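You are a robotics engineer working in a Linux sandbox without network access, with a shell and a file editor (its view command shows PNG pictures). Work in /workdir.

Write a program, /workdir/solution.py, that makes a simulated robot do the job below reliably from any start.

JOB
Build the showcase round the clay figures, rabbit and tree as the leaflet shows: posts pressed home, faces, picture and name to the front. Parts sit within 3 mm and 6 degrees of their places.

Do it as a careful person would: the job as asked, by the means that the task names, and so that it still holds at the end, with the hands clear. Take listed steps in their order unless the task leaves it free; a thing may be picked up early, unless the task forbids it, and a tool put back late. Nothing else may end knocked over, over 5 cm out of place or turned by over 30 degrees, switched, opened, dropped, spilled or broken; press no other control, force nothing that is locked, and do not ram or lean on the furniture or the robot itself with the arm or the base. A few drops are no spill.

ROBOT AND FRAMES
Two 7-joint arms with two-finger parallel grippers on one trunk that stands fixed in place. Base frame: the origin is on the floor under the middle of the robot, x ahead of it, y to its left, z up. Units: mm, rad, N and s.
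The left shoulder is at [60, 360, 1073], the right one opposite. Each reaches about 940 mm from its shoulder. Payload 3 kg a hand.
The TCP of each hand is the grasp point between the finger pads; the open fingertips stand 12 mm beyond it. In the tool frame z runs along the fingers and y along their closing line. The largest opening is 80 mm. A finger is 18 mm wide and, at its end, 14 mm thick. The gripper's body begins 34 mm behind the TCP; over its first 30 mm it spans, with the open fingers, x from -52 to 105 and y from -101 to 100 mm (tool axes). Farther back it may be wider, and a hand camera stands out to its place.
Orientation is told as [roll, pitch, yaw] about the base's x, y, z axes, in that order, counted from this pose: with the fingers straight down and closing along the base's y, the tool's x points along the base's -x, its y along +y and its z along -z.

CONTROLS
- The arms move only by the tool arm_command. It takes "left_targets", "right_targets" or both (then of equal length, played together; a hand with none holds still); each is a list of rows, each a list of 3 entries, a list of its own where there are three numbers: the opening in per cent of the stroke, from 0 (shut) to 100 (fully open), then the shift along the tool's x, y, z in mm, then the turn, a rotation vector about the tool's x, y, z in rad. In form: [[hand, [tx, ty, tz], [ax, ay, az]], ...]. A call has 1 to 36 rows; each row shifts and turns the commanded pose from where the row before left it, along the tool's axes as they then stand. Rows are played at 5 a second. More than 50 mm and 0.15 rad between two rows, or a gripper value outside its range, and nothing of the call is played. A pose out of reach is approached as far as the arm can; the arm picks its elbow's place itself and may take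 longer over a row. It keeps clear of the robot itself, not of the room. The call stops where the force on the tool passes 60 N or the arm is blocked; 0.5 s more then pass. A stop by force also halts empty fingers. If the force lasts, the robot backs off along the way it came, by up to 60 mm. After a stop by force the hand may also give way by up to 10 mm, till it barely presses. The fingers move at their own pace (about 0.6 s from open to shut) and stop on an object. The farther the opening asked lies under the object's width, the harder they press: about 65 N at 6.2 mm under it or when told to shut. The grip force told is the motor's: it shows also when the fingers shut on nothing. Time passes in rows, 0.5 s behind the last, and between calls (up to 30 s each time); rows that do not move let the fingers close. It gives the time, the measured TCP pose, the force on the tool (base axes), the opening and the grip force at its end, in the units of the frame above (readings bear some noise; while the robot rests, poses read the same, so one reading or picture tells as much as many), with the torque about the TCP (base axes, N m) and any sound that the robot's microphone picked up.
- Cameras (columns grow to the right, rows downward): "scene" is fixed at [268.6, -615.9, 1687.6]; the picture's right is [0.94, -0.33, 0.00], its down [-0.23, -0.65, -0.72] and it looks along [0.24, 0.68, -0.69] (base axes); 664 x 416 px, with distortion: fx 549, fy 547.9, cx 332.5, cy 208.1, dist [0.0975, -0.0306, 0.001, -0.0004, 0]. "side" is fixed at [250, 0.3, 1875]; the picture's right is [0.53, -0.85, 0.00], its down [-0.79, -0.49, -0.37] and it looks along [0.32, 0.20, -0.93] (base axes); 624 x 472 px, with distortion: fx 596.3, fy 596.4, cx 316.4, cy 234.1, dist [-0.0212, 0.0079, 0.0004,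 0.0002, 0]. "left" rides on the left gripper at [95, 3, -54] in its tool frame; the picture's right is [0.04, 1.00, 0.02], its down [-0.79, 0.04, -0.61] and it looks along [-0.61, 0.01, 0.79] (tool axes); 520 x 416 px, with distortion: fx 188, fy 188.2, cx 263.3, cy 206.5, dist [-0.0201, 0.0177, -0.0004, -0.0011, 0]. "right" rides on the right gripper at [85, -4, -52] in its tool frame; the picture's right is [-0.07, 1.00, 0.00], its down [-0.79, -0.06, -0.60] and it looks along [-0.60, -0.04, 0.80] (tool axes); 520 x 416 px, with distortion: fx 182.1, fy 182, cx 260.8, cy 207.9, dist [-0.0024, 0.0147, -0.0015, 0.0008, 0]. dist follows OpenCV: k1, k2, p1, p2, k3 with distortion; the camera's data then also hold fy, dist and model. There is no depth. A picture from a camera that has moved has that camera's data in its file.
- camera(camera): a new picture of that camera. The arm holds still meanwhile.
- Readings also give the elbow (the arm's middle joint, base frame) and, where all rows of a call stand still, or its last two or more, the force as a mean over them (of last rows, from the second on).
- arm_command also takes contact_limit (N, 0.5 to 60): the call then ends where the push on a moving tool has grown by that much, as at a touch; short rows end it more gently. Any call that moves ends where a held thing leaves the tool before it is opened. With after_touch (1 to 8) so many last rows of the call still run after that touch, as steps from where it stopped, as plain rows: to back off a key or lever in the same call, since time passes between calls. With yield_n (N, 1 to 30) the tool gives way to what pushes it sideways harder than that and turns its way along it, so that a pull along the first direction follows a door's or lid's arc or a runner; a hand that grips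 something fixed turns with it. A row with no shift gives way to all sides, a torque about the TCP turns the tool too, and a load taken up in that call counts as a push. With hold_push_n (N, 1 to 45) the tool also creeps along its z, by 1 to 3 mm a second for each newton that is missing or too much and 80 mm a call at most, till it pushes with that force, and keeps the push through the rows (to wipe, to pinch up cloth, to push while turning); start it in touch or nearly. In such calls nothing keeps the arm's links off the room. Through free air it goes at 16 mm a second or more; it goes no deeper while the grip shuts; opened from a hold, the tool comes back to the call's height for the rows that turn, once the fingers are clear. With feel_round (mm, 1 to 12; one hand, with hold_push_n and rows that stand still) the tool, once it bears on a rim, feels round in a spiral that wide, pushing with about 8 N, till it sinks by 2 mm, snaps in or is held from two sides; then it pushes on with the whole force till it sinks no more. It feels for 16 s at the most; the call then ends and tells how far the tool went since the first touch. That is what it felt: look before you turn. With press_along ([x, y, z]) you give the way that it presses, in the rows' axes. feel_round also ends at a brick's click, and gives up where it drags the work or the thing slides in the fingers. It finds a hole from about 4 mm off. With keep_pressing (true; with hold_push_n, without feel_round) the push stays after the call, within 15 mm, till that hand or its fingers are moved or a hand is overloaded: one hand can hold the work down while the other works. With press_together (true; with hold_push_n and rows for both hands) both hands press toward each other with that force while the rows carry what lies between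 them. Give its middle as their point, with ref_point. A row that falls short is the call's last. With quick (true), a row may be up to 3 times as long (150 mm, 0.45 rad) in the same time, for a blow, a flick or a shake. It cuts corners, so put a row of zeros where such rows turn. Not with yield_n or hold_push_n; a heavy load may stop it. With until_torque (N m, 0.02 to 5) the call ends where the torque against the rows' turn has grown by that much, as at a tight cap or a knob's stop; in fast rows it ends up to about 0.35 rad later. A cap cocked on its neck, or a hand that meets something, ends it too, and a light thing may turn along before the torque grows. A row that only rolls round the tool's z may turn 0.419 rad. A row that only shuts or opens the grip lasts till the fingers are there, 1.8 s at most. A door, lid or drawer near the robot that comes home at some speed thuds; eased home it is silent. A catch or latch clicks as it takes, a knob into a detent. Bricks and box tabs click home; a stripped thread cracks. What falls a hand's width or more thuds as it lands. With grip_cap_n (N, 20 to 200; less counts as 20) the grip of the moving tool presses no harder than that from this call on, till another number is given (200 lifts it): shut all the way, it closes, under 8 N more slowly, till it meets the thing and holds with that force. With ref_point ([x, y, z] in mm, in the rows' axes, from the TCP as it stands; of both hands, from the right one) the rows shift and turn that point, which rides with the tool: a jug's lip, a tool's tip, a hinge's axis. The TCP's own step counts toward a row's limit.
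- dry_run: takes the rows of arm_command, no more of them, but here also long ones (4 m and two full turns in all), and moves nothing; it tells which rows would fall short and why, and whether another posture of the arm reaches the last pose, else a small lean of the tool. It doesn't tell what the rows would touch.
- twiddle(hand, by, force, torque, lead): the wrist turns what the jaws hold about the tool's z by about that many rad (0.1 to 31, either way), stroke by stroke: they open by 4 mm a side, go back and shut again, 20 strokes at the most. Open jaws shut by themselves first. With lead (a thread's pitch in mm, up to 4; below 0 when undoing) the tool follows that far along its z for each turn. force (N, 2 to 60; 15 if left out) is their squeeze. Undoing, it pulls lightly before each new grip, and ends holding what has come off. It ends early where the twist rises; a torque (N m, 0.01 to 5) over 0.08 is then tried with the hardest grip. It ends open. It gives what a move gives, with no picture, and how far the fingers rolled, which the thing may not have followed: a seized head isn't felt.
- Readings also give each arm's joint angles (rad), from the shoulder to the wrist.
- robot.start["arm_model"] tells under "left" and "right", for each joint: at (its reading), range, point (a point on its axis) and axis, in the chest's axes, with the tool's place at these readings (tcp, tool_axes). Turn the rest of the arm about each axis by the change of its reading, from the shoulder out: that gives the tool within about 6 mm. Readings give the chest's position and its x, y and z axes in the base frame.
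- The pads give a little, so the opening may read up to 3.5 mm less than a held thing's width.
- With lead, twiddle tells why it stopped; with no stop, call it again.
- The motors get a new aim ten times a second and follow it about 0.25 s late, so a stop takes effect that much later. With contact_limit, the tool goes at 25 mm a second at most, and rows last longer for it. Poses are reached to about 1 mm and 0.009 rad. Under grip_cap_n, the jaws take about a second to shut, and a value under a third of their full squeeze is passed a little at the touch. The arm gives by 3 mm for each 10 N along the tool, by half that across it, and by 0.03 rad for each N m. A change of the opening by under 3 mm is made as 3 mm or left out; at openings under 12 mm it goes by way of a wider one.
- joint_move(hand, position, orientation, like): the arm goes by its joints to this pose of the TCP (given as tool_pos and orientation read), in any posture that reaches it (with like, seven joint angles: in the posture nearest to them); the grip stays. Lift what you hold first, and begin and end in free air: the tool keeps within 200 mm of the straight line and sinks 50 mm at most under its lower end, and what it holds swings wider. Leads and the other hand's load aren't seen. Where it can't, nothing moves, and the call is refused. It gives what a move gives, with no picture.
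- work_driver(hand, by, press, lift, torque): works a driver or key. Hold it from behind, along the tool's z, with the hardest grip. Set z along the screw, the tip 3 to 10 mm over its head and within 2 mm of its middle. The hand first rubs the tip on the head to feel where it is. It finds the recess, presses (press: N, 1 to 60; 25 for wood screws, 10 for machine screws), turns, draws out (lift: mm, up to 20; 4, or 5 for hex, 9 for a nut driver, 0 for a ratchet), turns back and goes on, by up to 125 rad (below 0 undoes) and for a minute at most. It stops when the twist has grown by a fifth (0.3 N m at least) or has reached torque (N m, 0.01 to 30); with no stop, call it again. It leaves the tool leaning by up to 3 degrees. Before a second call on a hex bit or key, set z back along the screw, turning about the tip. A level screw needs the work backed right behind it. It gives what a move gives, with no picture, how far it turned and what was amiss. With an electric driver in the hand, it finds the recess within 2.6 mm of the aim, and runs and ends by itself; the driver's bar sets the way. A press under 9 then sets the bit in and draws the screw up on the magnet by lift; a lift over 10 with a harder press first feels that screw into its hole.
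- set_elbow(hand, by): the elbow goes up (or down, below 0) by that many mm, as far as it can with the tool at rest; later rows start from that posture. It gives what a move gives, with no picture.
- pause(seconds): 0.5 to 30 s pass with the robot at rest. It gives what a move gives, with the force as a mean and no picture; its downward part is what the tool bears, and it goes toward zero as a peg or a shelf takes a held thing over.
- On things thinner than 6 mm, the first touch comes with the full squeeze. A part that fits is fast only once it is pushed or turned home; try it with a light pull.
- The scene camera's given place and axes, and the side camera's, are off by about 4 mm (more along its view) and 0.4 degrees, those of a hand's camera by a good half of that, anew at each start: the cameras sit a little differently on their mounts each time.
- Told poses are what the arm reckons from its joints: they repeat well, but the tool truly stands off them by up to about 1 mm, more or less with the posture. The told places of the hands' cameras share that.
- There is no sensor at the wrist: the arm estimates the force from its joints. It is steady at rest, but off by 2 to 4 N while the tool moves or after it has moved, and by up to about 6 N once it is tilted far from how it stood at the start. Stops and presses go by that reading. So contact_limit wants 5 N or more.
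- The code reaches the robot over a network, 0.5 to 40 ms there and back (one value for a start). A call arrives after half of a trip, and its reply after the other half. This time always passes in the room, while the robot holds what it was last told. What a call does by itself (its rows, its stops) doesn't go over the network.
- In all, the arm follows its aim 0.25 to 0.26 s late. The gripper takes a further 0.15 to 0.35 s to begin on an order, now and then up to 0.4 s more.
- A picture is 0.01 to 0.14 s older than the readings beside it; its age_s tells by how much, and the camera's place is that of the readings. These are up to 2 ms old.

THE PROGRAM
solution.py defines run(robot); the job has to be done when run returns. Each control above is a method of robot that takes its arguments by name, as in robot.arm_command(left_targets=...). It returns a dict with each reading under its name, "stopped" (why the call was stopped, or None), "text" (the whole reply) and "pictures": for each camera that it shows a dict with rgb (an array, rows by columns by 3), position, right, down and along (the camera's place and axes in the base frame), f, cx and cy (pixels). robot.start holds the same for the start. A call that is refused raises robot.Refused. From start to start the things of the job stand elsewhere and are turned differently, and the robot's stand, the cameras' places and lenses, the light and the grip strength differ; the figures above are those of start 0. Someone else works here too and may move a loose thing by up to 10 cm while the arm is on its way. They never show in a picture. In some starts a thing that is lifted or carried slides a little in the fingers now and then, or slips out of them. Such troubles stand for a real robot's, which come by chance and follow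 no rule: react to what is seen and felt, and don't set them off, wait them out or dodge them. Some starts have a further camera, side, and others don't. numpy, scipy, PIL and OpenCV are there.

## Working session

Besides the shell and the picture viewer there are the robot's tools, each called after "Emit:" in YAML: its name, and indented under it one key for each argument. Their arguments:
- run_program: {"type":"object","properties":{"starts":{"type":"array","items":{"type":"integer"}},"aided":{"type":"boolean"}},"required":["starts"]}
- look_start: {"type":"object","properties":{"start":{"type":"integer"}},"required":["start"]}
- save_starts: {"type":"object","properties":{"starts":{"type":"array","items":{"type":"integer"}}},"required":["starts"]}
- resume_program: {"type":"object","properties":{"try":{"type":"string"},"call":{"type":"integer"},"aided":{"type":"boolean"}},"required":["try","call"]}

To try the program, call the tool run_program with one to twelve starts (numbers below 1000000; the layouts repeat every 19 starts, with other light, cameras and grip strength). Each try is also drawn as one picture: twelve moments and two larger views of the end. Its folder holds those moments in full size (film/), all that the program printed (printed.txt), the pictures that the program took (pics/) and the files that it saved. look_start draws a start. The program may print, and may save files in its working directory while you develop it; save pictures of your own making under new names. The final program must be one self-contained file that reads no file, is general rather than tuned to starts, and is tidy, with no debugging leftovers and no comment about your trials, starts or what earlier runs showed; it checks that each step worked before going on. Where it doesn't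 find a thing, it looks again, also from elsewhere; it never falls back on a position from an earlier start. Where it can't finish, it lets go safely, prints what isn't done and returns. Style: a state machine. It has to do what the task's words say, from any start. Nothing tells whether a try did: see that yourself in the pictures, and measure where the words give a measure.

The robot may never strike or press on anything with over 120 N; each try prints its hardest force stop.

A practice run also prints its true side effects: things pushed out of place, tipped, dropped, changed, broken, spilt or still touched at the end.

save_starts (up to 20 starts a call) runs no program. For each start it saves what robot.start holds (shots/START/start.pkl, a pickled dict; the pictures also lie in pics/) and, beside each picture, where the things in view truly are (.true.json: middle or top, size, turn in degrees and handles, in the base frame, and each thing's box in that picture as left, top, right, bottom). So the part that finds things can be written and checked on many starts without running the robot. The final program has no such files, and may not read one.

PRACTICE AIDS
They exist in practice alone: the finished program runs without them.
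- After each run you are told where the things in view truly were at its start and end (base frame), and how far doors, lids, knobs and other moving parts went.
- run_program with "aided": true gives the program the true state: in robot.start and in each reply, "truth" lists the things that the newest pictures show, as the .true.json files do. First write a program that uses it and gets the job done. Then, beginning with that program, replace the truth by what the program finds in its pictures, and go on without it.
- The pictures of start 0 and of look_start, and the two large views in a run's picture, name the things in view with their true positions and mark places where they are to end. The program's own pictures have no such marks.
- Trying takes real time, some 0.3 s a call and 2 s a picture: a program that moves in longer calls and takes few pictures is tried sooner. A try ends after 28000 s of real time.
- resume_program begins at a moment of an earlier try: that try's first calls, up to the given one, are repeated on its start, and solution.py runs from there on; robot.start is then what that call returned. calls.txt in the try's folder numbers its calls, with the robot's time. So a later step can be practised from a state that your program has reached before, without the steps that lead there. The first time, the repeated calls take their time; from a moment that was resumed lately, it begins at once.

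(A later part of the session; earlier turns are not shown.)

```bash
cd /workdir && cat src/60_figures.py src/70_parts.py
```

```text
# ---------------------------------------------------------------- seeing the clay figures

# A figure is drawn, facing -y, as lumps of clay. A lump is an ellipsoid: colour, middle, radii, roll about y,
# and the heights between which it is cut off. A lump off the middle has a mirror twin.


def lump(colour, middle, radii, roll=0.0, low=0.0, high=99.0):
    return [(colour, np.multiply(middle, (s, 1, 1)), turn([0, s * roll, 0]) / radii, low, high)
            for s in ((1, -1) if middle[0] else (1,))]


FOOT = lump("grass", (0, 0, 4), (15, 15, 500), high=8)


def doll(dress, hair):
    return (FOOT + lump("blue", (4.7, -1.7, 11.7), (4.2, 6.3, 12.2), high=20)
            + lump(dress, (0, 0, 22.3), (14.1, 14.1, 26.2), low=21.7)
            + lump("skin", (11.8, -2.1, 37.1), (2.1, 2.7, 8.7), -0.49)
            + lump("skin", (0, -0.3, 57.8), (13.2, 13.7, 12.7))
            + lump(hair, (0, 1.3, 59.4), (14.1, 12.9, 12.8))
            + lump(hair, (0, -3.3, 65.4), (10.8, 8.7, 5.7))
            + lump(hair, (11.1, -1.1, 56.8), (3.2, 5.5, 5.5), 0.12)
            + lump(hair, (0, 2, 74.9), (5.4, 5.4, 4.5))
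            + lump("black", (5, -11.3, 58.4), (2, 2, 1.8)))


LUMPS = {
    "pink figure": doll("pink", "brown"),
    "purple figure": doll("purple", "yellow"),
    "rabbit": (FOOT + lump("white", (0, 0.3, 16.7), (9.5, 10.5, 10.1)) + lump("white", (0, -3.6, 30.2), (8, 7.5, 7.2))
               + lump("white", (4, -2.7, 42.1), (2.6, 2.2, 7.9), 0.17) + lump("black", (3.5, -10.2, 31.5), (1.1, 1, 1.3))
               + lump("pink", (0, -10.9, 28.7), (1.4, 1.4, 1))),
    "tree": (FOOT + lump("brown", (0, 0, 14), (5.3, 5.3, 500), high=22)
             + lump("fir", (0, 0, 29.3), (19.8, 19.8, 17.4), low=21, high=42)
             + lump("fir", (0, 0, 43.4), (16.4, 16.4, 17.6), low=42, high=60)
             + lump("fir", (0, 0, 42.7), (13.4, 13.4, 41.4), low=60))}


# Each colour's tint against the room's mean, and how far its saturation, hue and brightness may stray.
COLOURS = {"grass": ((-0.4, -0.16, -0.6), (0.12, 0.12, 0.33)), "fir": ((-0.55, -0.02, -0.67), (0.13, 0.15, 0.33)),
           "pink": ((0.37, 0.07, -0.05), (0.1, 0.14, 0.3)), "purple": ((0.14, 0.47, -0.17), (0.13, 0.08, 0.3)),
           "brown": ((0.28, -0.26, -0.7), (0.15, 0.15, 0.28)), "yellow": ((0.07, -0.6, -0.03), (0.22, 0.1, 0.3)),
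           "white": ((-0.06, 0.12, 0.15), (0.07, 0.04, 0.33)), "skin": ((0.11, -0.05, 0.04), (0.07, 0.1, 0.3)),
           "blue": ((-0.34, 0.38, -0.7), (0.16, 0.13, 0.33)), "black": ((0.0, 0.05, -0.9), (0.1, 0.1, 0.35))}


def tint(rgb):
    """Colours as red against green, blue against yellow and brightness, each as a logarithm."""
    mix = np.array([[1, -0.5, 1 / 3], [-1, -0.5, 1 / 3], [0, 1, 1 / 3]], np.float32)
    return np.log(np.maximum(rgb, 0) + 10) @ mix


def likeness(shot, colour):
    """For each pixel, the log odds that it shows this colour rather than anything else in the picture."""
    if "tints" not in shot.maps:
        tints = tint(cv2.GaussianBlur(shot.rgb, (0, 0), 0.6)) - tint(shot.tone)
        cells = np.clip(tints / (0.04, 0.04, 0.1) + 30.5, 0, 60).astype(int)
        index = np.ravel_multi_index(tuple(cells.T), (61, 61, 61)).T
        counts = ndimage.gaussian_filter(np.bincount(index.ravel(), minlength=61 ** 3).reshape(61, 61, 61) / index.size, 1.1)
        shot.maps.update(tints=tints, density=np.maximum(counts.ravel()[index] / (0.04 * 0.04 * 0.1) - 1.5, 1.0))
    if colour not in shot.maps:
        mean, spread = np.array(COLOURS[colour])
        distance = np.sum(((shot.maps["tints"] - mean) @ turn_z(math.atan2(mean[1], mean[0])) / spread) ** 2, 2)
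        odds = max(0.1 / spread.prod(), 35) * (1 + distance / 8) ** -5.5 / shot.maps["density"]
        shot.maps[colour] = np.log(0.3 + odds / (1 + odds / 8)).astype(np.float32)
    return shot.maps[colour]


def cast(lumps, origin, rays):
    """How far along each ray it first meets the figure, and which lump that is (-1 for none)."""
    depth, which = np.full(len(rays), np.inf), np.full(len(rays), -1)
    for index, (_, middle, form, low, high) in enumerate(lumps):
        start, ways = (origin - middle) @ form, rays @ form
        a, b = np.einsum("ij,ij->i", ways, ways), ways @ start
        square = b * b - a * (start @ start - 1)
        met = np.nonzero(square > 0)[0]
        root = np.sqrt(square[met])
        cuts = np.array([[low - origin[2]], [high - origin[2]]]) / (rays[met, 2] + 1e-12)
        near = np.maximum((-b[met] - root) / a[met], cuts.min(0))
        first = near < np.minimum(np.minimum((root - b[met]) / a[met], cuts.max(0)), depth[met])
        depth[met[first]], which[met[first]] = near[first], index
    return depth, which


def render(name, eye, cell):
    """The figure as it looks from the eye, on a grid: points on it, their distances and their lumps."""
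    height = 50 if name == "rabbit" else 84
    middle = np.array([0, 0, height / 2])
    ahead = unit(middle - eye)
    right = unit(np.cross(ahead, UP))
    across, down = np.meshgrid(np.arange(-23, 23, cell), np.arange(-height / 2 - 9, height / 2 + 9, cell))
    rays = unit(middle - eye + np.outer(across, right) + np.outer(down, np.cross(ahead, right)))
    depth, which = cast(LUMPS[name], eye, rays)
    points = eye + rays * np.where(which < 0, np.linalg.norm(middle - eye), depth)[:, None]
    return points.reshape(across.shape + (3,)), depth.reshape(across.shape), which.reshape(across.shape)


def figure_odds(name, frame, shot, shifts, cell):
    """How well the picture's colours agree with the figure at each shift from the frame, and how much of it shows."""
    points, _, which = render(name, frame.to_local(shot.place), cell)
    colours = np.array([part[0] for part in LUMPS[name]])[which]
    odds, shown = 0, 0
    for colour in set(colours[which >= 0]):
        pixels = shot.project(frame.to_base(points[(which >= 0) & (colours == colour)]) + shifts[:, None])
        seen = shot.shows(pixels)
        odds, shown = odds + np.sum(shot.sample(pixels, likeness(shot, colour)) * seen, 1), shown + seen.sum(1)
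    return odds * cell ** 2, shown * cell ** 2


def figure_outline(name, eye):
    """The figure's edge model as it looks from the eye, in the figure's axes."""
    points, depth, which = render(name, eye, 0.3)
    colours = [part[0] for part in LUMPS[name]]
    label = np.array([colours.index(colour) for colour in colours] + [-1])[which]
    right, down = unit(points[0, 1] - points[0, 0]), unit(points[1, 0] - points[0, 0])
    rows = [np.zeros((0, 9))]
    for index in set(label[label >= 0]):
        black = colours[index] == "black"
        inside = label == index
        slope_down, slope_right = np.gradient(cv2.GaussianBlur(inside.astype(np.float32), (0, 0), 2.0))
        for step in ((0, 1), (1, 0), (0, -1), (-1, 0)):
            front = inside & ~np.roll(inside, step, (0, 1)) & (black | (depth < np.roll(depth, step, (0, 1))))
            front &= (points[..., 2] > 5.5) & ((np.abs(slope_right) > np.abs(slope_down)) == (step[0] == 0))
            at = tuple(np.array(np.nonzero(front))[:, 1::2 if black else 6])
            inward = unit(np.outer(slope_right[at], right) + np.outer(slope_down[at], down))
            along = np.cross(inward, np.cross(right, down))
            rows.append(np.c_[points[at] - 0.15 * (step[0] * down + step[1] * right), along, inward * black])
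    return np.vstack(rows)


# ---------------------------------------------------------------- the things of the job

NO_SHIFT = np.zeros((1, 3))
PITCHES = np.arange(-7, 6) * 0.15
STEEP_PITCHES = np.r_[-1.1, math.pi / 2 + np.arange(-7, 7) * 0.115, -math.pi / 2 + np.arange(-7, 4) * 0.115]


def spaced(reach, step):
    count = int(reach / step)
    return np.arange(-count, count + 1) * step


def turns(count, full=2 * math.pi):
    return np.arange(count) * full / count


def level_shifts(reach, step):
    return np.array([(x, y, 0) for x in spaced(reach, step) for y in spaced(reach, step)])


def tilt_of(frame):
    return math.acos(np.clip(frame.axes[2, 2], -1, 1))


def stood_up(frame):
    return Frame(frame.origin, turn(-lean_toward(frame.axes[:, 2])) @ frame.axes, frame.scale)


class Thing:
    """How a thing looks and how it is handled. frame is where it was last seen, in the board's frame."""

    bulk = []  # upright prisms round it: half width, half depth, radius of the corners, top
    foot = 0.0  # how far it reaches under its origin
    nest = None  # the solid that it may stand in, and its origin's height there
    grid, blur = 4.0, 2.5  # a search's step in mm and the width of its edges in pixels
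    sure = 0.4  # the score from which it counts as seen
    spread = (3, 3, 2, 0.01, 0.01, 0.1)  # how far a fit may shift and turn it
    play = (2, 0.3, 2, 0.004, 0.05, 0.004)  # how far it may shift and turn in the fingers, in the tool's axes
    side = "right"  # the half of the board where it is looked for first
    sights = (0.3, -1.0)  # the left hand's yaws for a close look at it
    symmetry = 1  # in how many ways round it fits its place
    leeway = 5.0, 0.06  # how far it may seem shifted and turned from its place
    entry, give = 7.0, 3.0  # how deep it goes into its place, and how much of that may seem to be missing
    squeeze, push = FIRM, 7.0  # the forces with which it is held and set in
    sway = 0.0  # the lean in the fingers that need not be made good
    snaps, hides = False, True  # whether it clicks home, and whether it hides what is behind or under it
    recline = 0.0, 0.0  # its middle's height and its slope when it lies
    most_raised, most_rolled = 8.0, 0.3  # how far over its middle, and how aslant, it can be gripped when it lies
    loose = True  # whether it stands where someone may shift it
    standoff = 0.0  # how far the hand draws back from its place to pass the lid's rim
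    guided = False  # whether it is surely in its place once it has gone all the way in

    def __init__(self, name, place=(0, 0, 0), yaw=0.0):
        self.name, self.home = name, LEVEL.child(place, yaw)
        self.frame, self.built, self.clicked = None, False, False
        self.fallen, self.toppled = False, False  # whether it may have fallen since it was last set down, or ever
        self.facing = 0.0  # how clearly the pictures so far have shown that the frame has it the right way round

    def lose(self):
        self.fallen, self.toppled, self.facing = True, True, 0.0

    @property
    def height(self):
        return self.bulk[-1][3]

    @property
    def lying(self):
        return tilt_of(self.frame) > 0.8

    @property
    def pitches(self):
        """A thing that lies is taken at such a slant that the hand can stand it up."""
        return STEEP_PITCHES if self.lying else PITCHES

    def hull(self):
        return np.vstack([box_points((-w - r, -d - r, -self.foot), (w + r, d + r, top), 20) for w, d, r, top in self.bulk])

    def middle(self, frame):
        return frame.to_base((0, 0, (self.height - self.foot) / 2))

    def solids(self, frame):
        if tilt_of(frame) > 0.3:
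            hull = frame.to_base(self.hull()).astype(np.float32)
            middle, (width, depth), angle = cv2.minAreaRect(hull[:, :2].copy())
            return [(*middle, math.radians(angle), width / 2, depth / 2, 0, hull[:, 2].max())]
        tops = [frame.to_base((0, 0, top)) for *_, top in self.bulk]
        return [(*top[:2], frame.yaw, *shape[:3], top[2]) for top, shape in zip(tops, self.bulk)]

    def edges(self, eye):
        """Its edge models as it looks from the eye, in its own axes, by the mix of colours in which they show."""
        raise NotImplementedError

    def grasps(self, scale):
        raise NotImplementedError

    def fits_hand(self, grasp, scale):
        return gap_to(held_by(grasp, scale).to_local(BODY_POINTS * (1, 0, 1)), self.solids(LEVEL)) > 5

    def low_grasps(self, ground, scale):
        """Its grasps when it lies: from above and clear of the ground; if need be with less play, or from one side."""
        for grasp in self.grasps(scale):
            tool = as_gripped(self.frame, grasp).carry(held_by(grasp, scale).inverse())
            if tool.axes[2, 2] > -0.6 or abs(tool.axes[2, 1]) > self.most_rolled:
                continue
            tight, wide = grasp.width + 5, min(grasp.width + 35, STROKE)
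            aside = (wide - tight) / 2 / scale * tool.axes[:, 1] * (1, 1, 0)
            upward = (UP - tool.axes[2, 1] * tool.axes[:, 1]) @ self.frame.axes / (1 - tool.axes[2, 1] ** 2)
            for opening, side, cost in ((grasp.opening, 0, 0.0), (tight, 0, 3.0), (wide, 1, 6.0), (wide, -1, 6.0)):
                tips = tool.to_base(np.vstack([finger_points(opening), finger_points(tight)])) + side * aside
                rise = np.clip(np.max(top_under(tips, ground, 2) + 1.0 - tips[:, 2]), 0, self.most_raised)
                yield grasp._replace(point=grasp.point + rise * upward, opening=opening, drag=side * aside,
                                     cost=grasp.cost + cost + rise / 5)

    def stances(self):
        """The ways in which it may stand on a spot."""
        return [LEVEL.child((0, 0, self.foot))]

    def falls(self):
        """The ways in which it may lie on a spot after a fall."""
        return []

    def laid(self, heading, roll=0.0):
        """Its frame when it lies with its middle over the origin; at roll 0 it is on its back."""
        height, slope = self.recline
        axes = turn_z(heading) @ turn([slope - math.pi / 2, 0, 0]) @ turn_z(roll)
        return Frame(height * UP - axes @ self.middle(LEVEL), axes)

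    def twins(self, frame):
        """The frames in which it looks much the same."""
        return []

    def sources(self, grasp):
        return [(0.0, self.frame if self.fallen and tilt_of(self.frame) > 0.06 else stood_up(self.frame))]

    def way_back(self, source, solids):
        """Where it is set down again if it does not get to its goal."""
        return source

    def goals(self, plinth):
        return [(0.0, plinth.carry(self.home).child((0, 0, 0), yaw)) for yaw in turns(self.symmetry)]

    def stands(self):
        """The ways in which it may be stood up on a spot, to be taken anew."""
        return []

    def beds(self):
        """The ways in which it may be laid down on a spot, the same side up as it lies now."""
        return [self.laid(heading, math.atan2(*-self.frame.axes[2, :2])) for heading in turns(8)]

    def moved_to(self, frame):
        other = copy.copy(self)
        other.frame = frame
        return other

    def at_home(self, plinth, lenience):
        off = plinth.carry(self.home).sees(self.frame)
        turned = max(abs(wrap(off.yaw, 2 * math.pi / self.symmetry)), tilt_of(off))
        return np.linalg.norm(off.origin) < self.leeway[0] and turned < self.leeway[1] + lenience

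    def views(self, frame, shots, coarse=False):
        return {shot.filtered(mix): rows for shot in shots for mix, rows in self.edges(frame.to_local(shot.place)).items()}

    def edge_score(self, frame, shots, shifts=NO_SHIFT, coarse=False):
< truncated lines 296-419 >
...          for yaw in turns(48) for pitch in self.pitches] + (super().grasps(scale) if self.lying else [])


class Tree(Figure):
    bulk = [(0, 0, 20, 36), (0, 0, 17, 52), (0, 0, 12, 70), (0, 0, 9, 78), (0, 0, 5, 85)]
    holds = [((0, 0, 60), 30.5), ((0, 0, 31), 39.0), ((0, 0, 5), 30.0)]
    symmetry, sights, leeway = 24, Thing.sights, (2.8, 0.14)


class Post(Thing):
    """Its origin is at its shoulder, over the tenon."""

    bulk = [(8, 8, 0, 100), (0, 0, 3, 108)]
    foot, nest, entry, symmetry, push, snaps = 10.0, (POST_RACK, 14), 10.0, 4, 15.0, True
    grid, blur, sure, leeway, loose = 1.5, 1.3, 0.5, (9.0, 0.3), False
    most_raised, most_rolled, recline = 13.0, 0.72, (8.0, 0.0)

    @property
    def play(self):
        """It comes out of its rack quite upright."""
        return Thing.play if self.fallen else (1, 0.3, 2, 0.004, 0.008, 0.004)

    @staticmethod
    def edges(eye):
        rows = []
        for yaw in turns(4):
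            side = LEVEL.child((0, 0, 0), yaw)
            x, y, z = side.to_local(eye)
            face = [np.zeros((0, 9))]
            for s in (-1, 1):
                if y < -8 or z > 100:
                    face.append(line((2 * s, -8, 100), (8 * s, -8, 100), 2, trim=0.35))
                if -y - 8 > 0.4 * abs(x):
                    face += [line((2 * s, -8, 0), (2 * s, -8, 100), 12, (-s, 0, 0), 0.04),
                             line((2 * s, -8, 0), (8 * s, -8, 0), 2, trim=0.4)]
                if y < -8 and s * x < 8:
                    face.append(line((8 * s, -8, 0), (8 * s, -8, 100), 12, trim=0.04))
            rows.append(side.edges(np.vstack(face)))
        return {PLAIN: np.vstack(rows)}

    def judged(self, frame, shots):
        """Where it has fallen, its dark grooves have to show in their own right."""
        votes, count = np.sum([edge_votes(shot, frame.edges(rows[rows[:, 6:].any(1)]), NO_SHIFT, 1.3)
                               for shot, rows in self.views(frame, shots).items()], 0)[:, 0]
        return min(self.edge_score(frame, shots)[0], votes / (count + 12) if self.fallen else 1.0), frame

    def stances(self):
        return [LEVEL.child((0, 0, self.foot), yaw) for yaw in spaced(0.5 * self.fallen, 0.5)]

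    def falls(self):
        """It may lie flat or lean on something."""
        leant = [LEVEL.child((0, 0, 8), heading).child((0, 0, 0), 0, (lean, 0))
                 for lean, count in ((0.25, 8), (0.55, 12), (0.9, 16), (1.25, 20)) for heading in turns(count)]
        return ([self.laid(heading) for heading in turns(30, math.pi)]
                + [frame.shifted(-self.middle(frame) * (1, 1, 0)) for frame in leant])

    def twins(self, frame):
        return [frame.child((0, 0, 100), 0, (math.pi, 0))]

    def oriented(self, frame, shots):
        """Where it lies, the brass pin tells its top."""
        def yellow(way):
            pin = way.to_base([(x, y, z) for x in (-1, 1) for y in (-1, 1) for z in (103, 105, 107)])
            return sum(np.sum(np.sort(-tint(shot.sample(shot.project(pin)))[:, 1])[-6:]) for shot in shots)

        return max([frame, *self.twins(frame)], key=yellow) if tilt_of(frame) > 0.3 else frame

    def beds(self):
        roll = math.atan2(*-self.frame.axes[2, :2])
        return [self.laid(heading, roll - wrap(roll, math.pi / 2)) for heading in turns(8)]

    def grasps(self, scale):
        heights = [(78, 0.0), (90, 0.6), (55, 1.0)] + [(32, 1.5), (12, 2.5)] * self.lying
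        return [Grasp((0, 0, z), yaw, pitch, 16 * scale, 16 * scale + 11, cost + 12 * abs(spin), spin=spin)
                for z, cost in heights for yaw in turns(4) for pitch in self.pitches for spin in spaced(0.3 * self.lying, 0.15)]


class Slab(Thing):
    """A flat part that stands on its edge, with its length along x and its front, if it has one, toward -y."""

    sights = (0.4, -0.3, -1.2)

    def outline(self, eye):
        length, thickness, _, height = self.bulk[0]
        rows = box_outline((2 * length, 2 * thickness, height), eye, height / 14)
        return rows[(rows[:, 2] > 0.1) | (np.abs(rows[:, 0]) > length - 9)]

    def faces(self, frame, shots, reach, heights):
        """For each shot that shows a face well: 1 for the front or -1 for the back, and its tints at the heights."""
        x, z = np.meshgrid(np.linspace(-reach, reach, 40), heights)
        for shot in shots:
            way = unit(frame.to_local(shot.place) - (0, 0, z.mean()))[1]
            pixels = shot.project(frame.to_base(np.stack([x, np.full(x.shape, np.sign(way) * self.bulk[0][1]), z], -1)))
            if abs(way) > 0.25 and shot.shows(pixels).all():
                yield -np.sign(way), tint(shot.sample(pixels)) - tint(shot.tone)

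    def frontness(self, frame, shots):
        """Above zero where the shots say that the frame has it the right way round."""
        return 0.0

    def ways_round(self, frame):
        return [frame, frame.child((0, 0, 0), math.pi)]

    def oriented(self, frame, shots):
        ways = self.ways_round(frame)
        fronts = [self.frontness(way, shots) + self.facing * (way is frame) for way in ways]
        self.facing = min(max(fronts), 0.3)
        return ways[np.argmax(fronts)]


class Pane(Slab):
    nest, side, entry, symmetry, sure = (PANE_RACK, 3), "left", 100.0, 2, 0.3
    spread, give = (3, 3, 1, 0.06, 0.003, 0.05), 16.0
    hides, guided, loose = False, True, False

    def __init__(self, name, length, place, yaw=0.0):
        super().__init__(name, (*place, PLINTH_TOP), yaw)
        self.bulk = [(length / 2, 1.5, 0, 98)]

    def edges(self, eye):
        return {GLASS: self.outline(eye)}

    def stances(self):
        return [LEVEL.child((0, 0, 0), 0, (lean, 0)) for lean in (-0.07, 0, 0.07)]

    def blueness(self, frame, shots):
        sky = [np.median(face[..., 1] - face[..., 0]) for _, face in self.faces(frame, shots, 40, (42, 50))]
        return min(sky, default=0.0)

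    def measure(self, frame, shots):
        """It scores nothing where a pane of the other length fits better, or where it is painted and should not be."""
        score, frame = super().measure(frame, shots)
        other = Pane("other pane", 230 - 2 * self.bulk[0][0], (0, 0))
        rival = other.best_of([frame], shots, np.outer(spaced(25, 25), frame.axes[:, 0]) * frame.scale)[0]
        return score * (score > rival and (self.blueness(frame, shots) > 0.3) == self.hides), frame

    def measure_held(self, held, shot):
        """The hand's camera sees it only edge on."""
        return 0.0, held

    def sources(self, grasp):
        """It has some play in the rack. Fingers that lean farther take only its very edge, so as not to prise at the rack."""
        def leant(lean):
            play = np.clip(lean, -0.07, 0.07)
            return upright.child((0, 0, 0), 0, (play, 0)).child((0, 0, 94), 0, (lean - play, 0)).child((0, 0, -94))

        upright = stood_up(self.frame)
        return [(15 * abs(lean), leant(lean)) for lean in spaced(0.43 if grasp.point[2] > self.height else 0.08, 0.07)]

    def way_back(self, source, solids):
        """One that came out aslant goes back upright into a nearer slot, if one is free."""
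        for y in SLOTS[1::-1]:
            slot = LEVEL.child((PANE_RACK[0], y, self.nest[1]), math.pi * round(source.yaw / math.pi))
            if tilt_of(source) > 0.1 and top_under(slot.origin[None], solids, 5)[0] <= PANE_RACK[6]:
                return slot
        return source.shifted(self.frame.origin - source.origin)

    def goals(self, plinth):
        """Where the posts are in the fingers' way, it is left to slide the last bit."""
        return [(short / 2, goal.shifted(short * UP)) for _, goal in super().goals(plinth) for short in (0, 6, 12)]

    def grasps(self, scale):
        return [Grasp((x, 0, z), yaw, pitch, 3.0, 20.0, cost + abs(x) / 25)
                for z, cost in ((90, 0.0), (99, 2.5)) for x in spaced(self.bulk[0][0] - 20, 12.5)
                for yaw in (-math.pi / 2, math.pi / 2) for pitch in PITCHES]


class Backdrop(Pane):
    hides, symmetry = True, 1

    def frontness(self, frame, shots):
        """The front has a yellow sun in its blue; the back is plain."""
        return sum(side * (np.ptp(face[..., 1].mean(0)) - 0.35) for side, face in self.faces(frame, shots, 55, (74, 77, 80)))


class Lid(Thing):
    bulk = [(85, 60, 0, 6), (0, 0, 11, 25)]
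    entry, symmetry, grid, blur, hides = 8.0, 2, 6.0, 4.0, False
    play = (2, 0.5, 1, 0.01, 0.03, 0.05)
    nest = ((*PAD[:5], 30, 0), PAD[6])

    def solids(self, frame):
        """Once it is on the case, there is room under its rim."""
        (x, y, yaw, width, depth, *rest), knob = super().solids(frame)
        return [(x, y, yaw, width, depth - 8 * self.built, *rest), knob]

    def edges(self, eye):
        knob = ring(0, 0, 24.5, 10.8, 30, 1)
        knob[knob[:, :2] @ eye[:2] > 10.8 ** 2, 2] = 14.5
        holes = [ring(x, y - 10, 6, 2.85, 6) for x, y in HOLES]
        return {PLAIN: np.vstack([oblong(0, 0, 6, 170, 120, (12, 9)), *holes]), BRASS: knob}

    def stances(self):
        return [LEVEL.child((0, 0, 0), yaw) for yaw in turns(30, math.pi)]

    falls = stances

    def grasps(self, scale):
        return [Grasp((0, 0, 22), yaw, pitch, 21 * scale, 40.0, 2 * abs(math.sin(yaw)))
                for yaw in turns(24) for pitch in spaced(0.3, 0.15)]


class Plate(Slab):
    bulk = [(30, 2, 0, 26)]
    nest, grid, blur, leeway, recline = (HOLDER, 3), 3.0, 2.0, (8.0, 0.15), (2.0, 0.0)
    sure, sights, standoff, most_raised, inverted = 0.37, (0.0, -1.2, -2.9), 18.0, 16.5, False

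    def edges(self, eye):
        return {BRASS: self.outline(eye)}

    def views(self, frame, shots, coarse=False):
        """Its ends tell it from any long edge. Its colour finds it, and the plain pictures sharpen the fit."""
        views = super().views(frame, shots)
        if len(shots) == 1:
            return views
        views = {shot: rows[np.abs(rows[:, 0]) > 20] for shot, rows in views.items()}
        if abs(frame.axes[2, 1]) > 0.8:
            upper_face = LEVEL.child((0, 2 * np.sign(frame.axes[2, 1]), 13), 0, (math.pi / 2, 0))
            return views | dict.fromkeys(shots, upper_face.edges(oblong(0, 0, 0, 60, 26, (30, 14), -1)))
        dark_or_bright = [rows * (np.arange(9) < 6) for rows in views.values()]
        return views if coarse else views | dict(zip(shots, dark_or_bright))

    def measure(self, frame, shots):
        """It may stand in its holder or, a little lower, beside it."""
        heights = [frame.shifted(rise * UP) for rise in spaced(3 * (len(shots) > 2), 3)]
        return super().measure(self.best_of(heights, shots, level_shifts(6, 1.5))[1], shots)

    def stances(self):
        return [LEVEL.child((0, 0, 0), yaw) for yaw in turns(18, math.pi)]

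    def falls(self):
        return [self.laid(heading) for heading in turns(18, math.pi)]

    def frontness(self, frame, shots):
        """The name makes a band in the upper part of the front darker than the rest."""
        weights = np.array([0.5, -0.25, -0.25, -0.25, -0.25, 0.5])
        faces = self.faces(frame, shots, 22, (9.5, 14, 15, 16, 17, 22.5))
        return sum(side * (max(weights @ face[..., 2].mean(1), 0) - 0.04) for side, face in faces)

    def ways_round(self, frame):
        on_head = super().ways_round(frame.child((0, 0, self.height), 0, (0, math.pi)))
        return super().ways_round(frame) + on_head * self.toppled

    def oriented(self, frame, shots):
        """Where it stands on its head, that is noted, and the frame is still an upright one."""
        frame = super().oriented(frame, shots)
        self.inverted = tilt_of(frame) > 2.5
        self.facing *= not self.inverted
        return frame.child((0, 0, self.height), 0, (0, math.pi)) if self.inverted else frame

    def grasps(self, scale):
        """It is taken by its ends; where it lies, it may also be taken by its long edges."""
        ways = [(self.entry + 0.5, pitch) for pitch in (*PITCHES[PITCHES < 0.5], 0.75, 0.8)]
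        if self.lying:
            ways = [(0.5, pitch) for pitch in STEEP_PITCHES]
        return ([Grasp((0, y, tips_over(floor, pitch, scale)), yaw, pitch, 60 * scale, 60 * scale + 14, abs(y) / 4)
                 for y in (0, -3) for yaw in turns(2) for floor, pitch in ways]
                + [Grasp((x, 0, 13), yaw, pitch, 26 * scale, 26 * scale + 12, abs(x) / 8, roll)
                   for x in spaced(20, 10) for roll in (-math.pi / 2, math.pi / 2) for yaw in turns(2)
                   for pitch in (1.0, 1.3, 1.57, 1.85) if self.lying])

    def goals(self, plinth):
        """The hand can only set it in from the front, so it may have to be turned and stood on the pad first.

        From its head it is leant back on the pad, so that it comes to lie there with the name up."""
        stands = [(15 + abs(yaw), LEVEL.child((PAD[0] + 5, PAD[1] - 15, PAD[6]), yaw)) for yaw in spaced(3.1, 0.25)]
        if self.inverted:
            return [(abs(abs(stand.yaw) - 2), stand.child((0, 0, 1), 0, (-0.45, 0))) for _, stand in stands]
        return super().goals(plinth) + stands


class Plinth(Thing):
    bulk = [(90, 75, 0, PLINTH_TOP)]
    spread, grid, blur, sure = (3, 3, 0.5, 0.002, 0.002, 0.03), 2.0, 1.5, 0.38

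    def __init__(self, parts):
        super().__init__("plinth")
        self.parts, self.frame = parts, LEVEL

    def edges(self, eye):
        """Its holes, as far as they are still open and in sight, and the posts that stand in it."""
        built = [part for part in self.parts if part.built]
        solids = [TABLE] + [solid for part in built for solid in part.solids(part.home)]
        posts = [part.home.edges(part.edges(part.home.to_local(eye))[PLAIN]) for part in built if isinstance(part, Post)]
        rows = np.vstack([PLINTH_EDGES[top_under(PLINTH_EDGES, solids, 2.5) < 0], *posts])
        opaque = [solid for part in built if part.hides for solid in part.solids(part.home)]
        return {PLAIN: rows[in_sight(rows[:, :3], eye, [TABLE] + opaque)]}

    def measure(self, frame, shots):
        """It is taken to have slid far only where that fits the pictures clearly better."""
        near, far = self.fit(frame, shots, self.spread), super().measure(frame, shots)
        score = self.score(near, shots)[0]
        return far if far[0] > max(score + 0.1, 0.5) else (score, near)

    def stances(self):
        return [LEVEL.child((0, 0, 0), self.frame.yaw + yaw) for yaw in spaced(0.4, 0.04)]


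def leaflet():
    """The parts, step by step."""
    return [[Rabbit("rabbit"), Tree("tree")],
            [Doll("pink figure"), Doll("purple figure")],
            [Post("post", (*hole, PLINTH_TOP)) for hole in HOLES],
            [Backdrop("backdrop", 140, (0, 60))],
            [Pane("narrow pane", 90, (x, 10), math.pi / 2) for x in (75, -75)],
            [Pane("wide pane", 140, (0, -40))],
            [Lid("lid", (0, 10, PLINTH_TOP + 100))],
            [Plate("name plate", (*SLOT, PLINTH_TOP - Plate.entry))]]
```

```bash
cd /workdir && cat src/80_bench.py; cat dev/log.py dev/trace.py; cat dev/vlib.py | head -60
```

```text
# ---------------------------------------------------------------- moving and looking about the board

# Where the left hand looks from, with its yaw; the right hand's lookouts are their mirror images.
LOOKOUTS = [(-180, 20, 0.0), (-50, -50, 0.0), (-20, 90, -1.5), (-270, -20, 0.0)]
NO_PLAN = 100.0, None


class Bench:
    """Knows what stands where, and takes the working hand over it."""

    def __init__(self, robot, parts):
        self.arms = {side: Arm(robot, side) for side in ("right", "left")}
        self.arm = self.arms["right"]
        self.parts, self.plinth, self.stock = parts, Plinth(parts), list(STOCK)
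        self.load, self.held = None, None

    def frame_of(self, thing):
        return self.plinth.frame.carry(thing.home) if thing.built else thing.frame

    def things(self, but=None):
        """The solids of all things whose place is known."""
        known = [thing for thing in [self.plinth, *self.parts] if thing.frame and thing not in (but, self.load)]
        return [solid for thing in known for solid in thing.solids(self.frame_of(thing))]

    def solids(self, but=None):
        return GROUND + KEEP_OFF + self.stock + self.things(but)

    def on_plinth(self, place):
        return beside(place[None], self.plinth.solids(self.plinth.frame))[0, 0] < 0

    def depth_at(self, part, frame):
        """How deep the part stands in a seat, a groove or a rack at this frame."""
        sunk = top_under(frame.origin[None], GROUND)[0] - frame.origin[2] + part.foot
        return self.arm.board.scale * (part.entry if self.on_plinth(frame.origin) else sunk) * (tilt_of(frame) < 0.8)

    def note(self, thing, frame):
        """Takes a thing's frame from the working hand's base frame; a rack's place that it fills is no longer a guess."""
        thing.frame = self.arm.board.sees(frame)
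        if thing is self.plinth:
            thing.frame = LEVEL.child(thing.frame.origin * (1, 1, 0), thing.frame.yaw)
        self.stock = [solid for solid in self.stock if np.linalg.norm(thing.frame.origin[:2] - solid[:2]) > 14]

    def rise_for(self, pose, margin, floor=0.0):
        """How far the hand has to rise from the pose till it, with its load or with any opening, is over everything."""
        arm = self.arm
        if self.load:
            points = np.vstack([hand_points(arm.opening), self.held.to_base(self.load.hull())])
        else:
            points = hand_points(0, STROKE / 2, STROKE)
        points = arm.board.to_local(frame_of(pose).to_base(points))
        tops = np.maximum(top_under(points, self.solids(), margin), floor)
        leaflet_gap = arm.leaflet.to_local(points) @ LEAFLET_NORMAL
        return arm.board.scale * max(np.max(tops + margin - points[:, 2]), np.max(margin - leaflet_gap) / LEAFLET_NORMAL[2])

    def lifted_clear(self, pose, margin):
        return self.arm.within_reach(shifted(pose, max(self.rise_for(pose, margin), 0) * UP), 8.0)

    def travel(self, pose, settle=2):
        """Goes straight up, across and straight down to the pose."""
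        arm = self.arm
        floor = 90.0 if np.linalg.norm(pose[:2] - arm.aim[:2]) > 40 else 0.0
        way = np.linspace(arm.aim, pose, 20)
        height = max(step[2] + self.rise_for(step, 16, floor) for step in way) + (14 if self.load else 0)
        ends = [arm.within_reach(at_height(end, max(height, end[2])), 3.0) for end in (arm.aim, pose)]
        arm.move(ends[0], ends[0], ends[1], ends[1], pose, settle=settle)

    def park(self):
        self.travel(self.arm.rest, settle=0)

    def use(self, arm):
        if arm is not self.arm or arm.cramped():
            self.park()
            self.arm = arm
        if arm.cramped():
            arm.unwind()

    def look_from(self, place, yaw):
        arm = self.arm
        arm.asked = STROKE
        pose = view_pose(arm, arm.board, place, yaw)
        pose[3] = np.clip(pose[3], arm.easy_yaw(pose) - 2.4, arm.easy_yaw(pose) + 2.4)
        self.travel(self.lifted_clear(pose, 17))
        return arm.look()

    def close_shots(self, thing):
        if thing.fallen:
            top = np.r_[thing.middle(thing.frame)[:2], 115]
            return [self.look_from(top, self.arm.sign * yaw) for yaw in Figure.sights]
        top = thing.frame.to_base((0, 0, thing.height)) + 36 * UP
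        return [self.look_from(top, self.arm.sign * yaw) for yaw in thing.sights]

    def weighed(self, thing, score, frame):
        """The match, with a lower score where the thing would lie sunk in the board or the table."""
        axis = self.arm.board.to_local(frame.to_base(np.outer((0.1, 0.5, 0.9), thing.height * UP)))
        sunk = np.min(axis[:, 2] - top_under(axis, [TABLE, BOARD], -4)) < thing.recline[0] / 2 - 2.5
        return score * (0.7 if sunk and tilt_of(frame) > 0.8 else 1.0), frame

    def measured(self, thing, frame, shots):
        measure = thing.measure_fallen if thing.fallen and thing.falls() else thing.measure
        return measure(self.arm.board.carry(frame), shots)

    def accept(self, thing, match, shots, strictness=1.0):
        """Notes the match if it is good enough, and tells whether it is."""
        seen = match[0] > strictness * thing.sure
        if seen:
            self.note(thing, thing.oriented(match[1], shots))
        return seen

    def confirm(self, thing, frame, shots, strictness=1.0):
        """Measures the thing near the frame; tells whether the shots show it there."""
        return self.accept(thing, self.measured(thing, frame, shots), shots, strictness)

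    def tiles(self, thing, near, reach, barred, fallen):
        """The free spots round a place, tile by tile, each at the height at which the thing would rest there."""
        plinth = [] if thing is self.plinth else self.plinth.solids(self.plinth.frame)
        taken = KEEP_OFF + barred + [solid for solid in self.things(thing) if not (thing.fallen and solid in plinth)]
        for middle in level_shifts(reach, 40) + (*near[:2], 0):
            spots = middle + level_shifts(21, max(thing.grid, 3.0 * fallen))
            spots[:, 2] = top_under(spots, GROUND + plinth, 6)
            if thing.nest and not fallen:
                spots[beside(spots, thing.nest[:1])[0] < 0, 2] = thing.nest[1] - thing.foot
            spots = spots[np.all(beside(spots, taken if plinth else KEEP_OFF) > 4, 0) & (np.abs(spots[:, 1]) < 195)]
            if len(spots):
                yield spots

    def search(self, thing, shots, near, reach, barred):
        """The score and frame of the best match near a place, standing or, if need be, lying."""
        board = self.arm.board
        for other in self.parts:
            if other.name == thing.name and other is not thing and other.frame and other.hides:
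                shots = [shot.without(board.carry(self.frame_of(other)).to_base(other.hull())) for shot in shots]
        matches = [match for lying in {False, thing.fallen}
                   for match in thing.matches(board, shots, self.tiles(thing, near, reach, barred, lying), lying)]
        thing.facing = 0.0
        return max(matches, key=lambda match: match[0], default=(0.0, None))

    def scan(self, things, barred):
        """Looks from one lookout after another till all the things are clearly seen; each gets its likeliest frame."""
        best = dict.fromkeys(things, 0.0)
        for arm in sorted(self.arms.values(), key=lambda arm: arm.side != things[0].side):
            self.use(arm)
            for x, y, yaw in LOOKOUTS:
                shots = [self.look_from((arm.sign * x + aside, y, 200), arm.sign * yaw) for aside in (-30, 30)]
                best = {thing: score for thing, score in best.items()
                        if thing.fallen or not (thing.frame and self.confirm(thing, thing.frame, shots))}
                for thing in list(best):
                    score, frame = self.search(thing, shots, (arm.sign * x, y), 165, barred)
                    if self.accept(thing, (score, frame), shots):
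                        del best[thing]
                    elif score > max(best[thing], 0.6 * thing.sure):
                        best[thing], thing.frame = score, arm.board.sees(frame)
                if not best:
                    return

    def locate(self, part, shots):
        """Measures the part where it was last seen, or near there; tells whether it was found."""
        match = self.weighed(part, *self.measured(part, part.frame, shots))
        if part.fallen or match[0] <= part.sure:
            score, frame = self.search(part, shots, part.middle(part.frame), 0, [])
            if frame:
                match = max(match, self.weighed(part, score, frame), key=lambda each: each[0])
        return self.accept(part, match, shots, 1.1 if part.fallen else 1.0)

    def inspect(self, part):
        """Measures the part, and the figures beside it, from close by; tells whether it is there."""
        self.use(min(self.arms.values(), key=lambda arm: arm.sign * part.frame.origin[0] - 120 * (arm is self.arm)))
        shots = self.close_shots(part)
        if not self.locate(part, shots):
            return False
        for other in self.parts:
            if isinstance(other, Figure) and other is not part and other.frame and not other.built:
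                if np.linalg.norm(other.frame.origin - part.frame.origin) < 120:
                    self.confirm(other, other.frame, shots)
        return True

    def in_the_open(self, part, stances):
        """The part in each stance on each of the open spots where it has room."""
        solids = self.solids(part)
        for spot, stance in itertools.product(OPEN_SPOTS, stances):
            hull = stance.shifted(spot).to_base(part.hull())
            if top_under(hull, solids, 6).max() <= spot[2] and beside(hull, [TABLE]).max() < 0:
                yield stance.shifted(spot)

    def plans_to(self, part, goals, solids):
        scale = self.arm.board.scale
        arms = sorted(self.arms.values(), key=lambda arm: arm is not self.arm)
        grasps = part.low_grasps([solid for solid in solids if solid[6] < 25], scale) if part.lying else part.grasps(scale)
        return ranked_plans(arms, [grasp for grasp in grasps if part.fits_hand(grasp, scale)], part.sources, goals, solids)

    def plans(self, part):
        """The ways to take the part on; where it lies hemmed in, it is first laid where it can be stood up from."""
        @functools.cache
        def leads_on(frame):
            return tilt_of(frame) < 0.8 or next(self.plans_to(part.moved_to(frame), goals, solids), NO_PLAN)[0] < 35

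        if not part.frame:
            return iter(())
        solids, goals, beds = self.solids(part), part.goals(self.plinth.frame), []
        if part.lying:
            goals += [(12, stand) for stand in self.in_the_open(part, part.stands())]
            beds = [(20 + 2 * drop, bed.shifted(drop * UP)) for bed in self.in_the_open(part, part.beds()) for drop in (0, 5)]
        return (match for match in self.plans_to(part, goals + beds, solids) if leads_on(match[1].goal))

    def easiest(self, parts):
        """The part that, together with the next one after it, takes the least strain; one that lies goes first."""
        def effort(part):
            first = next(self.plans(part), NO_PLAN)[0]
            part.built = True
            second = min(next(self.plans(other), NO_PLAN)[0] for other in parts if other is not part)
            part.built = False
            return 1.2 * first + second - 15 * (first < NO_PLAN[0] and part.lying)

        return min(parts, key=effort) if len(parts) > 1 else parts[0]


import pickle, traceback, sys, time
np.set_printoptions(precision=2, suppress=True, linewidth=200)
LOG, SHOTS, NOTES = [], [], {}
class Logged:
    def __init__(s, robot):
        s._r = robot; s.start = robot.start; s.Refused = robot.Refused
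    def __getattr__(s, name):
        def call(**kw):
            r = getattr(s._r, name)(**kw); d = dict(r); d['pictures'] = {c: {k: v for k, v in p.items() if k != 'rgb'} for c, p in (r.get('pictures') or {}).items()}; LOG.append((name, kw, d)); return r
        return call
def _fr(f): return None if f is None else (f.origin.copy(), f.axes.copy(), f.scale)
_look = Arm.look
def _logged_look(self, tag=None):
    shot = _look(self)
    names = [f.name for f in traceback.extract_stack()[:-1]]
    SHOTS.append(dict(call=len(LOG) - 1, side=self.side, tag=tag or '/'.join(names[-4:]), fix=self.fix.copy(), tool=_fr(shot.tool), opening=shot.opening,
                      free=np.packbits(shot.free), board=_fr(getattr(self, 'board', None)), plinth=_fr(getattr(self, 'plinth', None)), pose=self.pose.copy()))
    return shot
Arm.look = _logged_look
_run = run
def run(robot):
    t0 = time.process_time()
    try:
        _run(Logged(robot))
    except Exception:
        traceback.print_exc(file=sys.stdout)
    finally:
        print('cpu %.0f calls %d shots %d' % (time.process_time() - t0, len(LOG), len(SHOTS)))
        pickle.dump(dict(start=dict(robot.start), log=LOG, shots=SHOTS, notes=NOTES), open('log.pkl', 'wb'))


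# tracing of the job's states and measurements, with the truth beside them when aided
KEY = {'pink figure': 'pink clay', 'purple figure': 'purple clay', 'rabbit': 'clay rabbit', 'tree': 'clay tree', 'narrow pane': 'narrow clear', 'wide pane': 'wide clear'}
JOB = [None]
def _f(f): return '(%.1f %.1f %.1f) y%.1f t%.1f' % (*f.origin, np.degrees(f.yaw), np.degrees(tilt_of(f)))
def _true(thing, base):
    A = JOB[0].bench.arm
    for name, kw, r in LOG[::-1]:
        if name == 'camera':
            T = [t for t in r.get('truth') or [] if KEY.get(thing.name, thing.name) in t['name']]
            if not T: return ''
            t = min(T, key=lambda t: np.linalg.norm(np.array(t['centre'][:2]) - thing.middle(base)[:2]))
            c = A.board.to_local([*t['centre'][:2], t['foot_top_z'][0]])
            if t['tilt'] > 20: return ' | LIES t%d err %s' % (t['tilt'], np.round(thing.middle(base) - t['centre'], 1))
            return ' | true (%.1f %.1f %.1f) y%.0f t%d' % (*c, np.degrees(wrap(np.radians(t['yaw']) - A.board.yaw)), t['tilt'])
    return ''
TRACE = open('trace.txt', 'w')
def _p(*a): print('#%d' % len(LOG), *a, file=TRACE, flush=True)
_print = print
def print(*a, **k):
    _print(*a, **k)
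    if 'file' not in k: _print('#%d' % len(LOG), '!!', *a, file=TRACE, flush=True)
def _wrap_state(name):
    old = getattr(Job, name)
    def state(self):
        JOB[0] = self; A = self.bench.arm
        NOTES.setdefault('states', []).append(dict(call=len(LOG), state=name, part=self.part and self.bench.parts.index(self.part), arm=A.side, held=_fr(self.bench.held), plinth=_fr(self.bench.plinth.frame),
            frames=[_fr(p.frame) for p in self.bench.parts], built=[p.built for p in self.bench.parts], stock=list(self.bench.stock), grasp=self.plan and tuple(self.plan.grasp), goal=_fr(self.goal)))
        _p(name.upper(), self.part.name if self.part and name == 'inspect' else '', 't=%.0f' % A.reply['time'] if name == 'inspect' else '')
        out = old(self); A = self.bench.arm
        if name == 'survey':
            for a in self.bench.arms.values(): _p('  ', a.side, a.board.origin, '%.2f %.4f' % (np.degrees(a.board.yaw), a.board.scale), a.fix * [1, 1, 1, 1e3, 1e3, 1e3], 'leaflet', _f(a.leaflet))
        if name == 'choose' and out == self.approach:
            a, g, s, t = self.plan; H = held_by(g, a.board.scale); S = self.bench.solids(self.part); P = [a.holding(H, f) for f in (s, t)]
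            _p('   plan', a.side, g.point, 'yaw %.0f pitch %.2f' % (np.degrees(g.yaw), g.pitch), 'goal', _f(t), 'room', np.array([clearance(a, p, g.opening, S) for p in P]), 'slack', np.array([a.slack(p) for p in P]).round(), 'twist', np.array([p[3] - a.easy_yaw(p) for p in P]))
        if name in ('grip', 'lift', 'carry'): _p('   opening %.1f of %.1f force %.0f' % (A.opening, self.plan.grasp.width, A.reply[A.side + '_grip_force']))
        return out
    setattr(Job, name, state)
for _n, _v in list(vars(Job).items()):
    if callable(_v) and _v.__code__.co_argcount == 1 and _n not in ('run', 'in_hand', 'look_at_load', 'let_go', 'goal_frame', 'push_home'): _wrap_state(_n)
_DEPTH = [0]
def _wrap_measure(cls, which):
    old = getattr(cls, which)
    def measure(self, frame, shots):
        _DEPTH[0] += 1
        try: score, out = old(self, frame, shots)
        finally: _DEPTH[0] -= 1
        names = [f.name for f in traceback.extract_stack()[:-1]]
        if not _DEPTH[0] and 'search' not in names:
            B = JOB[0].bench.arm.board
            extra = ' front %.2f' % self.frontness(out, shots) if isinstance(self, (Backdrop, Plate)) else ''
            if isinstance(self, Pane): extra += ' blue %.2f' % self.blueness(out, shots)
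            _p('  ', which.split('_')[-1], self.name, len(shots), 's%.2f' % score, _f(B.sees(out)), 'd%.1f' % np.linalg.norm(out.origin - frame.origin) + extra + _true(self, out))
        return score, out
    setattr(cls, which, measure)
def _wrap_held(cls):
    old = cls.measure_held
    def measure_held(self, held, *a):
        score, out = old(self, held, *a); A = JOB[0].bench.arm; d = out.carry(held.inverse()); F = frame_of(A.pose).carry(out)
        _p('   held', self.name, 's%.2f' % score, 'shift', d.origin, 'turn', np.degrees(cv2.Rodrigues(d.axes)[0].ravel()), _f(A.board.sees(F)) + _true(self, F))
        return score, out
    cls.measure_held = measure_held
def _all(c): return [c] + [x for s in c.__subclasses__() for x in _all(s)]
for _c in _all(Thing):
    for _w in ('measure', 'measure_fallen'):
        if _w in vars(_c): _wrap_measure(_c, _w)
    if 'measure_held' in vars(_c): _wrap_held(_c)
_search = Bench.search
def _logged_search(self, thing, *a):
    t0 = time.process_time(); s, f = _search(self, thing, *a)
    _p('   search', thing.name, 's%.2f' % s, f and _f(self.arm.board.sees(f)), 'cpu %.0f' % (time.process_time() - t0) + (_true(thing, f) if f else ''))
    return s, f
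_take = Arm.take
def _logged_take(self, reply):
    self.reply = reply; self.force = np.array(reply[self.side + '_contact_force']); _take(self, reply)
Arm.take = _logged_take
_can = Arm.can_follow
def _logged_can(self, poses):
    ok = _can(self, poses)
    if not ok: _p('   dry', self.side, self.joints, LOG[-1][2]['text'][:150])
    return ok
Arm.can_follow = _logged_can
_unwind = Arm.unwind
def _logged_unwind(self):
    q = self.joints; _unwind(self); _p('   unwind', self.side, q, self.joints)
Arm.unwind = _logged_unwind
Bench.search = _logged_search
_play = Arm.play
def _logged_play(self, path, **options):
    out = _play(self, path, **options); J = JOB[0]
    if out or self.reply.get('heard') or ('contact_limit' in options and J.bench.load and path[-1][2] < path[0][2]):
        h = 'h%.2f' % (self.pose[2] - self.holding(J.bench.held, J.goal_frame())[2]) if J.bench.load else ''
        _p('     play', options.get('contact_limit'), h, self.board.to_local(self.pose[:3]) if self.board else '', 'F', self.force, 'g', self.opening, self.reply.get('heard') or '', (out or '')[:17 if 'as much as was asked' in (out or '') else 200])
    return out
Arm.play = _logged_play
import numpy as np, cv2, pickle, json, glob, sys
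sys.path.insert(0,'/workdir')
from scipy.spatial.transform import Rotation as Rot
def proj(c,P):
    P=np.asarray(P,float); R=np.array([c['right'],c['down'],c['along']]); q=(P-c['position'])@R.T
    x=q[...,0]/q[...,2]; y=q[...,1]/q[...,2]; k1,k2,p1,p2,k3=c['dist']; r=x*x+y*y; g=1+k1*r+k2*r*r+k3*r**3
    return np.stack([c['f']*(x*g+2*p1*x*y+p2*(r+2*x*x))+c['cx'],c['fy']*(y*g+p1*(r+2*y*y)+2*p2*x*y)+c['cy']],-1)
def rect(c,O,U,V,nu,nv):
    u,v=np.meshgrid(np.arange(nu),np.arange(nv)); P=np.array(O)+u[...,None]*np.array(U)+v[...,None]*np.array(V)
    m=proj(c,P).astype(np.float32); return cv2.remap(c['rgb'],m[...,0],m[...,1],cv2.INTER_CUBIC)
def save(f,im): cv2.imwrite(f,np.ascontiguousarray(im[...,::-1]) if im.ndim==3 else im)
def tile(ims,cols):
    h=max(i.shape[0] for i in ims); w=max(i.shape[1] for i in ims); W=np.zeros((h*((len(ims)+cols-1)//cols),w*cols,3),np.uint8)
    for n,i in enumerate(ims):
        if i.ndim==2: i=np.dstack([i]*3)
        W[h*(n//cols):h*(n//cols)+i.shape[0],w*(n%cols):w*(n%cols)+i.shape[1]]=i
    return W
def truth(s):
    T={}
    for f in glob.glob(f'/workdir/shots/{s}/pics/*.true.json'):
        for t in json.load(open(f))['things']: T[(t['name'],tuple(t['centre']))]=t
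    return [T[k] for k in sorted(T)]
def frame(s):
    """board frame from truth: centre(x,y,z board top), yaw, scale"""
    T=truth(s); g=lambda n:[t for t in T if n in t['name']]
    P=g('plinth')
    if P: P=P[0]; return np.array([*P['centre'][:2],P['foot_top_z'][0]]),np.radians(P['yaw']),P['size'][0]/180
    b=g('backdrop')[0]; a=np.radians(b['yaw']); k=g('lid')[0]['size'][0]/170
    m=np.mean([t['centre'][:2] for t in g('post')],0); ex=np.array([np.cos(a),np.sin(a)]); ey=np.array([-ex[1],ex[0]])
    return np.array([*(m-k*(204.5*ex+135*ey)),g('tree')[0]['foot_top_z'][0]]),a,k
def shots(run,tag=None,hand=None):
    L=pickle.load(open(f'/workdir/runs/{run}/log.pkl','rb')); out=[]
    for k,h,t,_,r in L:
        if 'left_tool_pos' in r: last=r
        if k=='cam' and (tag is None or t==tag) and (hand is None or h==hand):
            c=dict(r['pictures'][h]); c['hand']=h; c['reply']=r; c['tag']=t; c['last']=last; out.append(c)
    return out
def axes(a): 
    ex=np.array([np.cos(a),np.sin(a),0]); return ex,np.array([-ex[1],ex[0],0]),np.array([0,0,1.])
def grid(im,x0,y0,s,step=10):
    im=im.copy(); H,W=im.shape[:2]
    for x in range(int(np.ceil(x0/step))*step,int(x0+W/s),step):
        u=int(round((x-x0)*s)); im[::6,u]=(0,255,255); cv2.putText(im,str(x),(u-8,10),0,0.35,(0,255,255),1)
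    for y in range(int(y0//step)*step,int(y0-H/s),-step):
        v=int(round((y0-y)*s)); im[v,::6]=(0,255,255); cv2.putText(im,str(y),(0,v+3),0,0.35,(0,255,255),1)
    return im
for _f in sorted(glob.glob('/workdir/src/*.py')): exec(compile(open(_f).read(),_f,'exec'))
def draw(shot,edges,z=3,rot=True,crop=None,im=None,col=(0,255,255)):
    if im is None: im=cv2.resize(np.clip(shot.rgb,0,255).astype(np.uint8),None,fx=z,fy=z,interpolation=cv2.INTER_CUBIC)
    px=shot.project(edges[:,:3])
    for u,v in px:
        cv2.circle(im,(int(round(((u+.5)*z-.5)*8)),int(round(((v+.5)*z-.5)*8))),6,col,-1,cv2.LINE_AA,3)
    if crop is not None:
        ok=(px[:,0]>0)&(px[:,0]<520)&(px[:,1]>0)&(px[:,1]<416)
        if ok.any():
            a=np.maximum(px[ok].min(0)-crop,0).astype(int)*z; b=(px[ok].max(0)+crop).astype(int)*z; im=im[a[1]:b[1],a[0]:b[0]]
    return np.ascontiguousarray(im[::-1,::-1]) if rot else im
np.set_printoptions(precision=2,suppress=True,linewidth=200)

R0=np.diag([-1.,1.,-1.])
```

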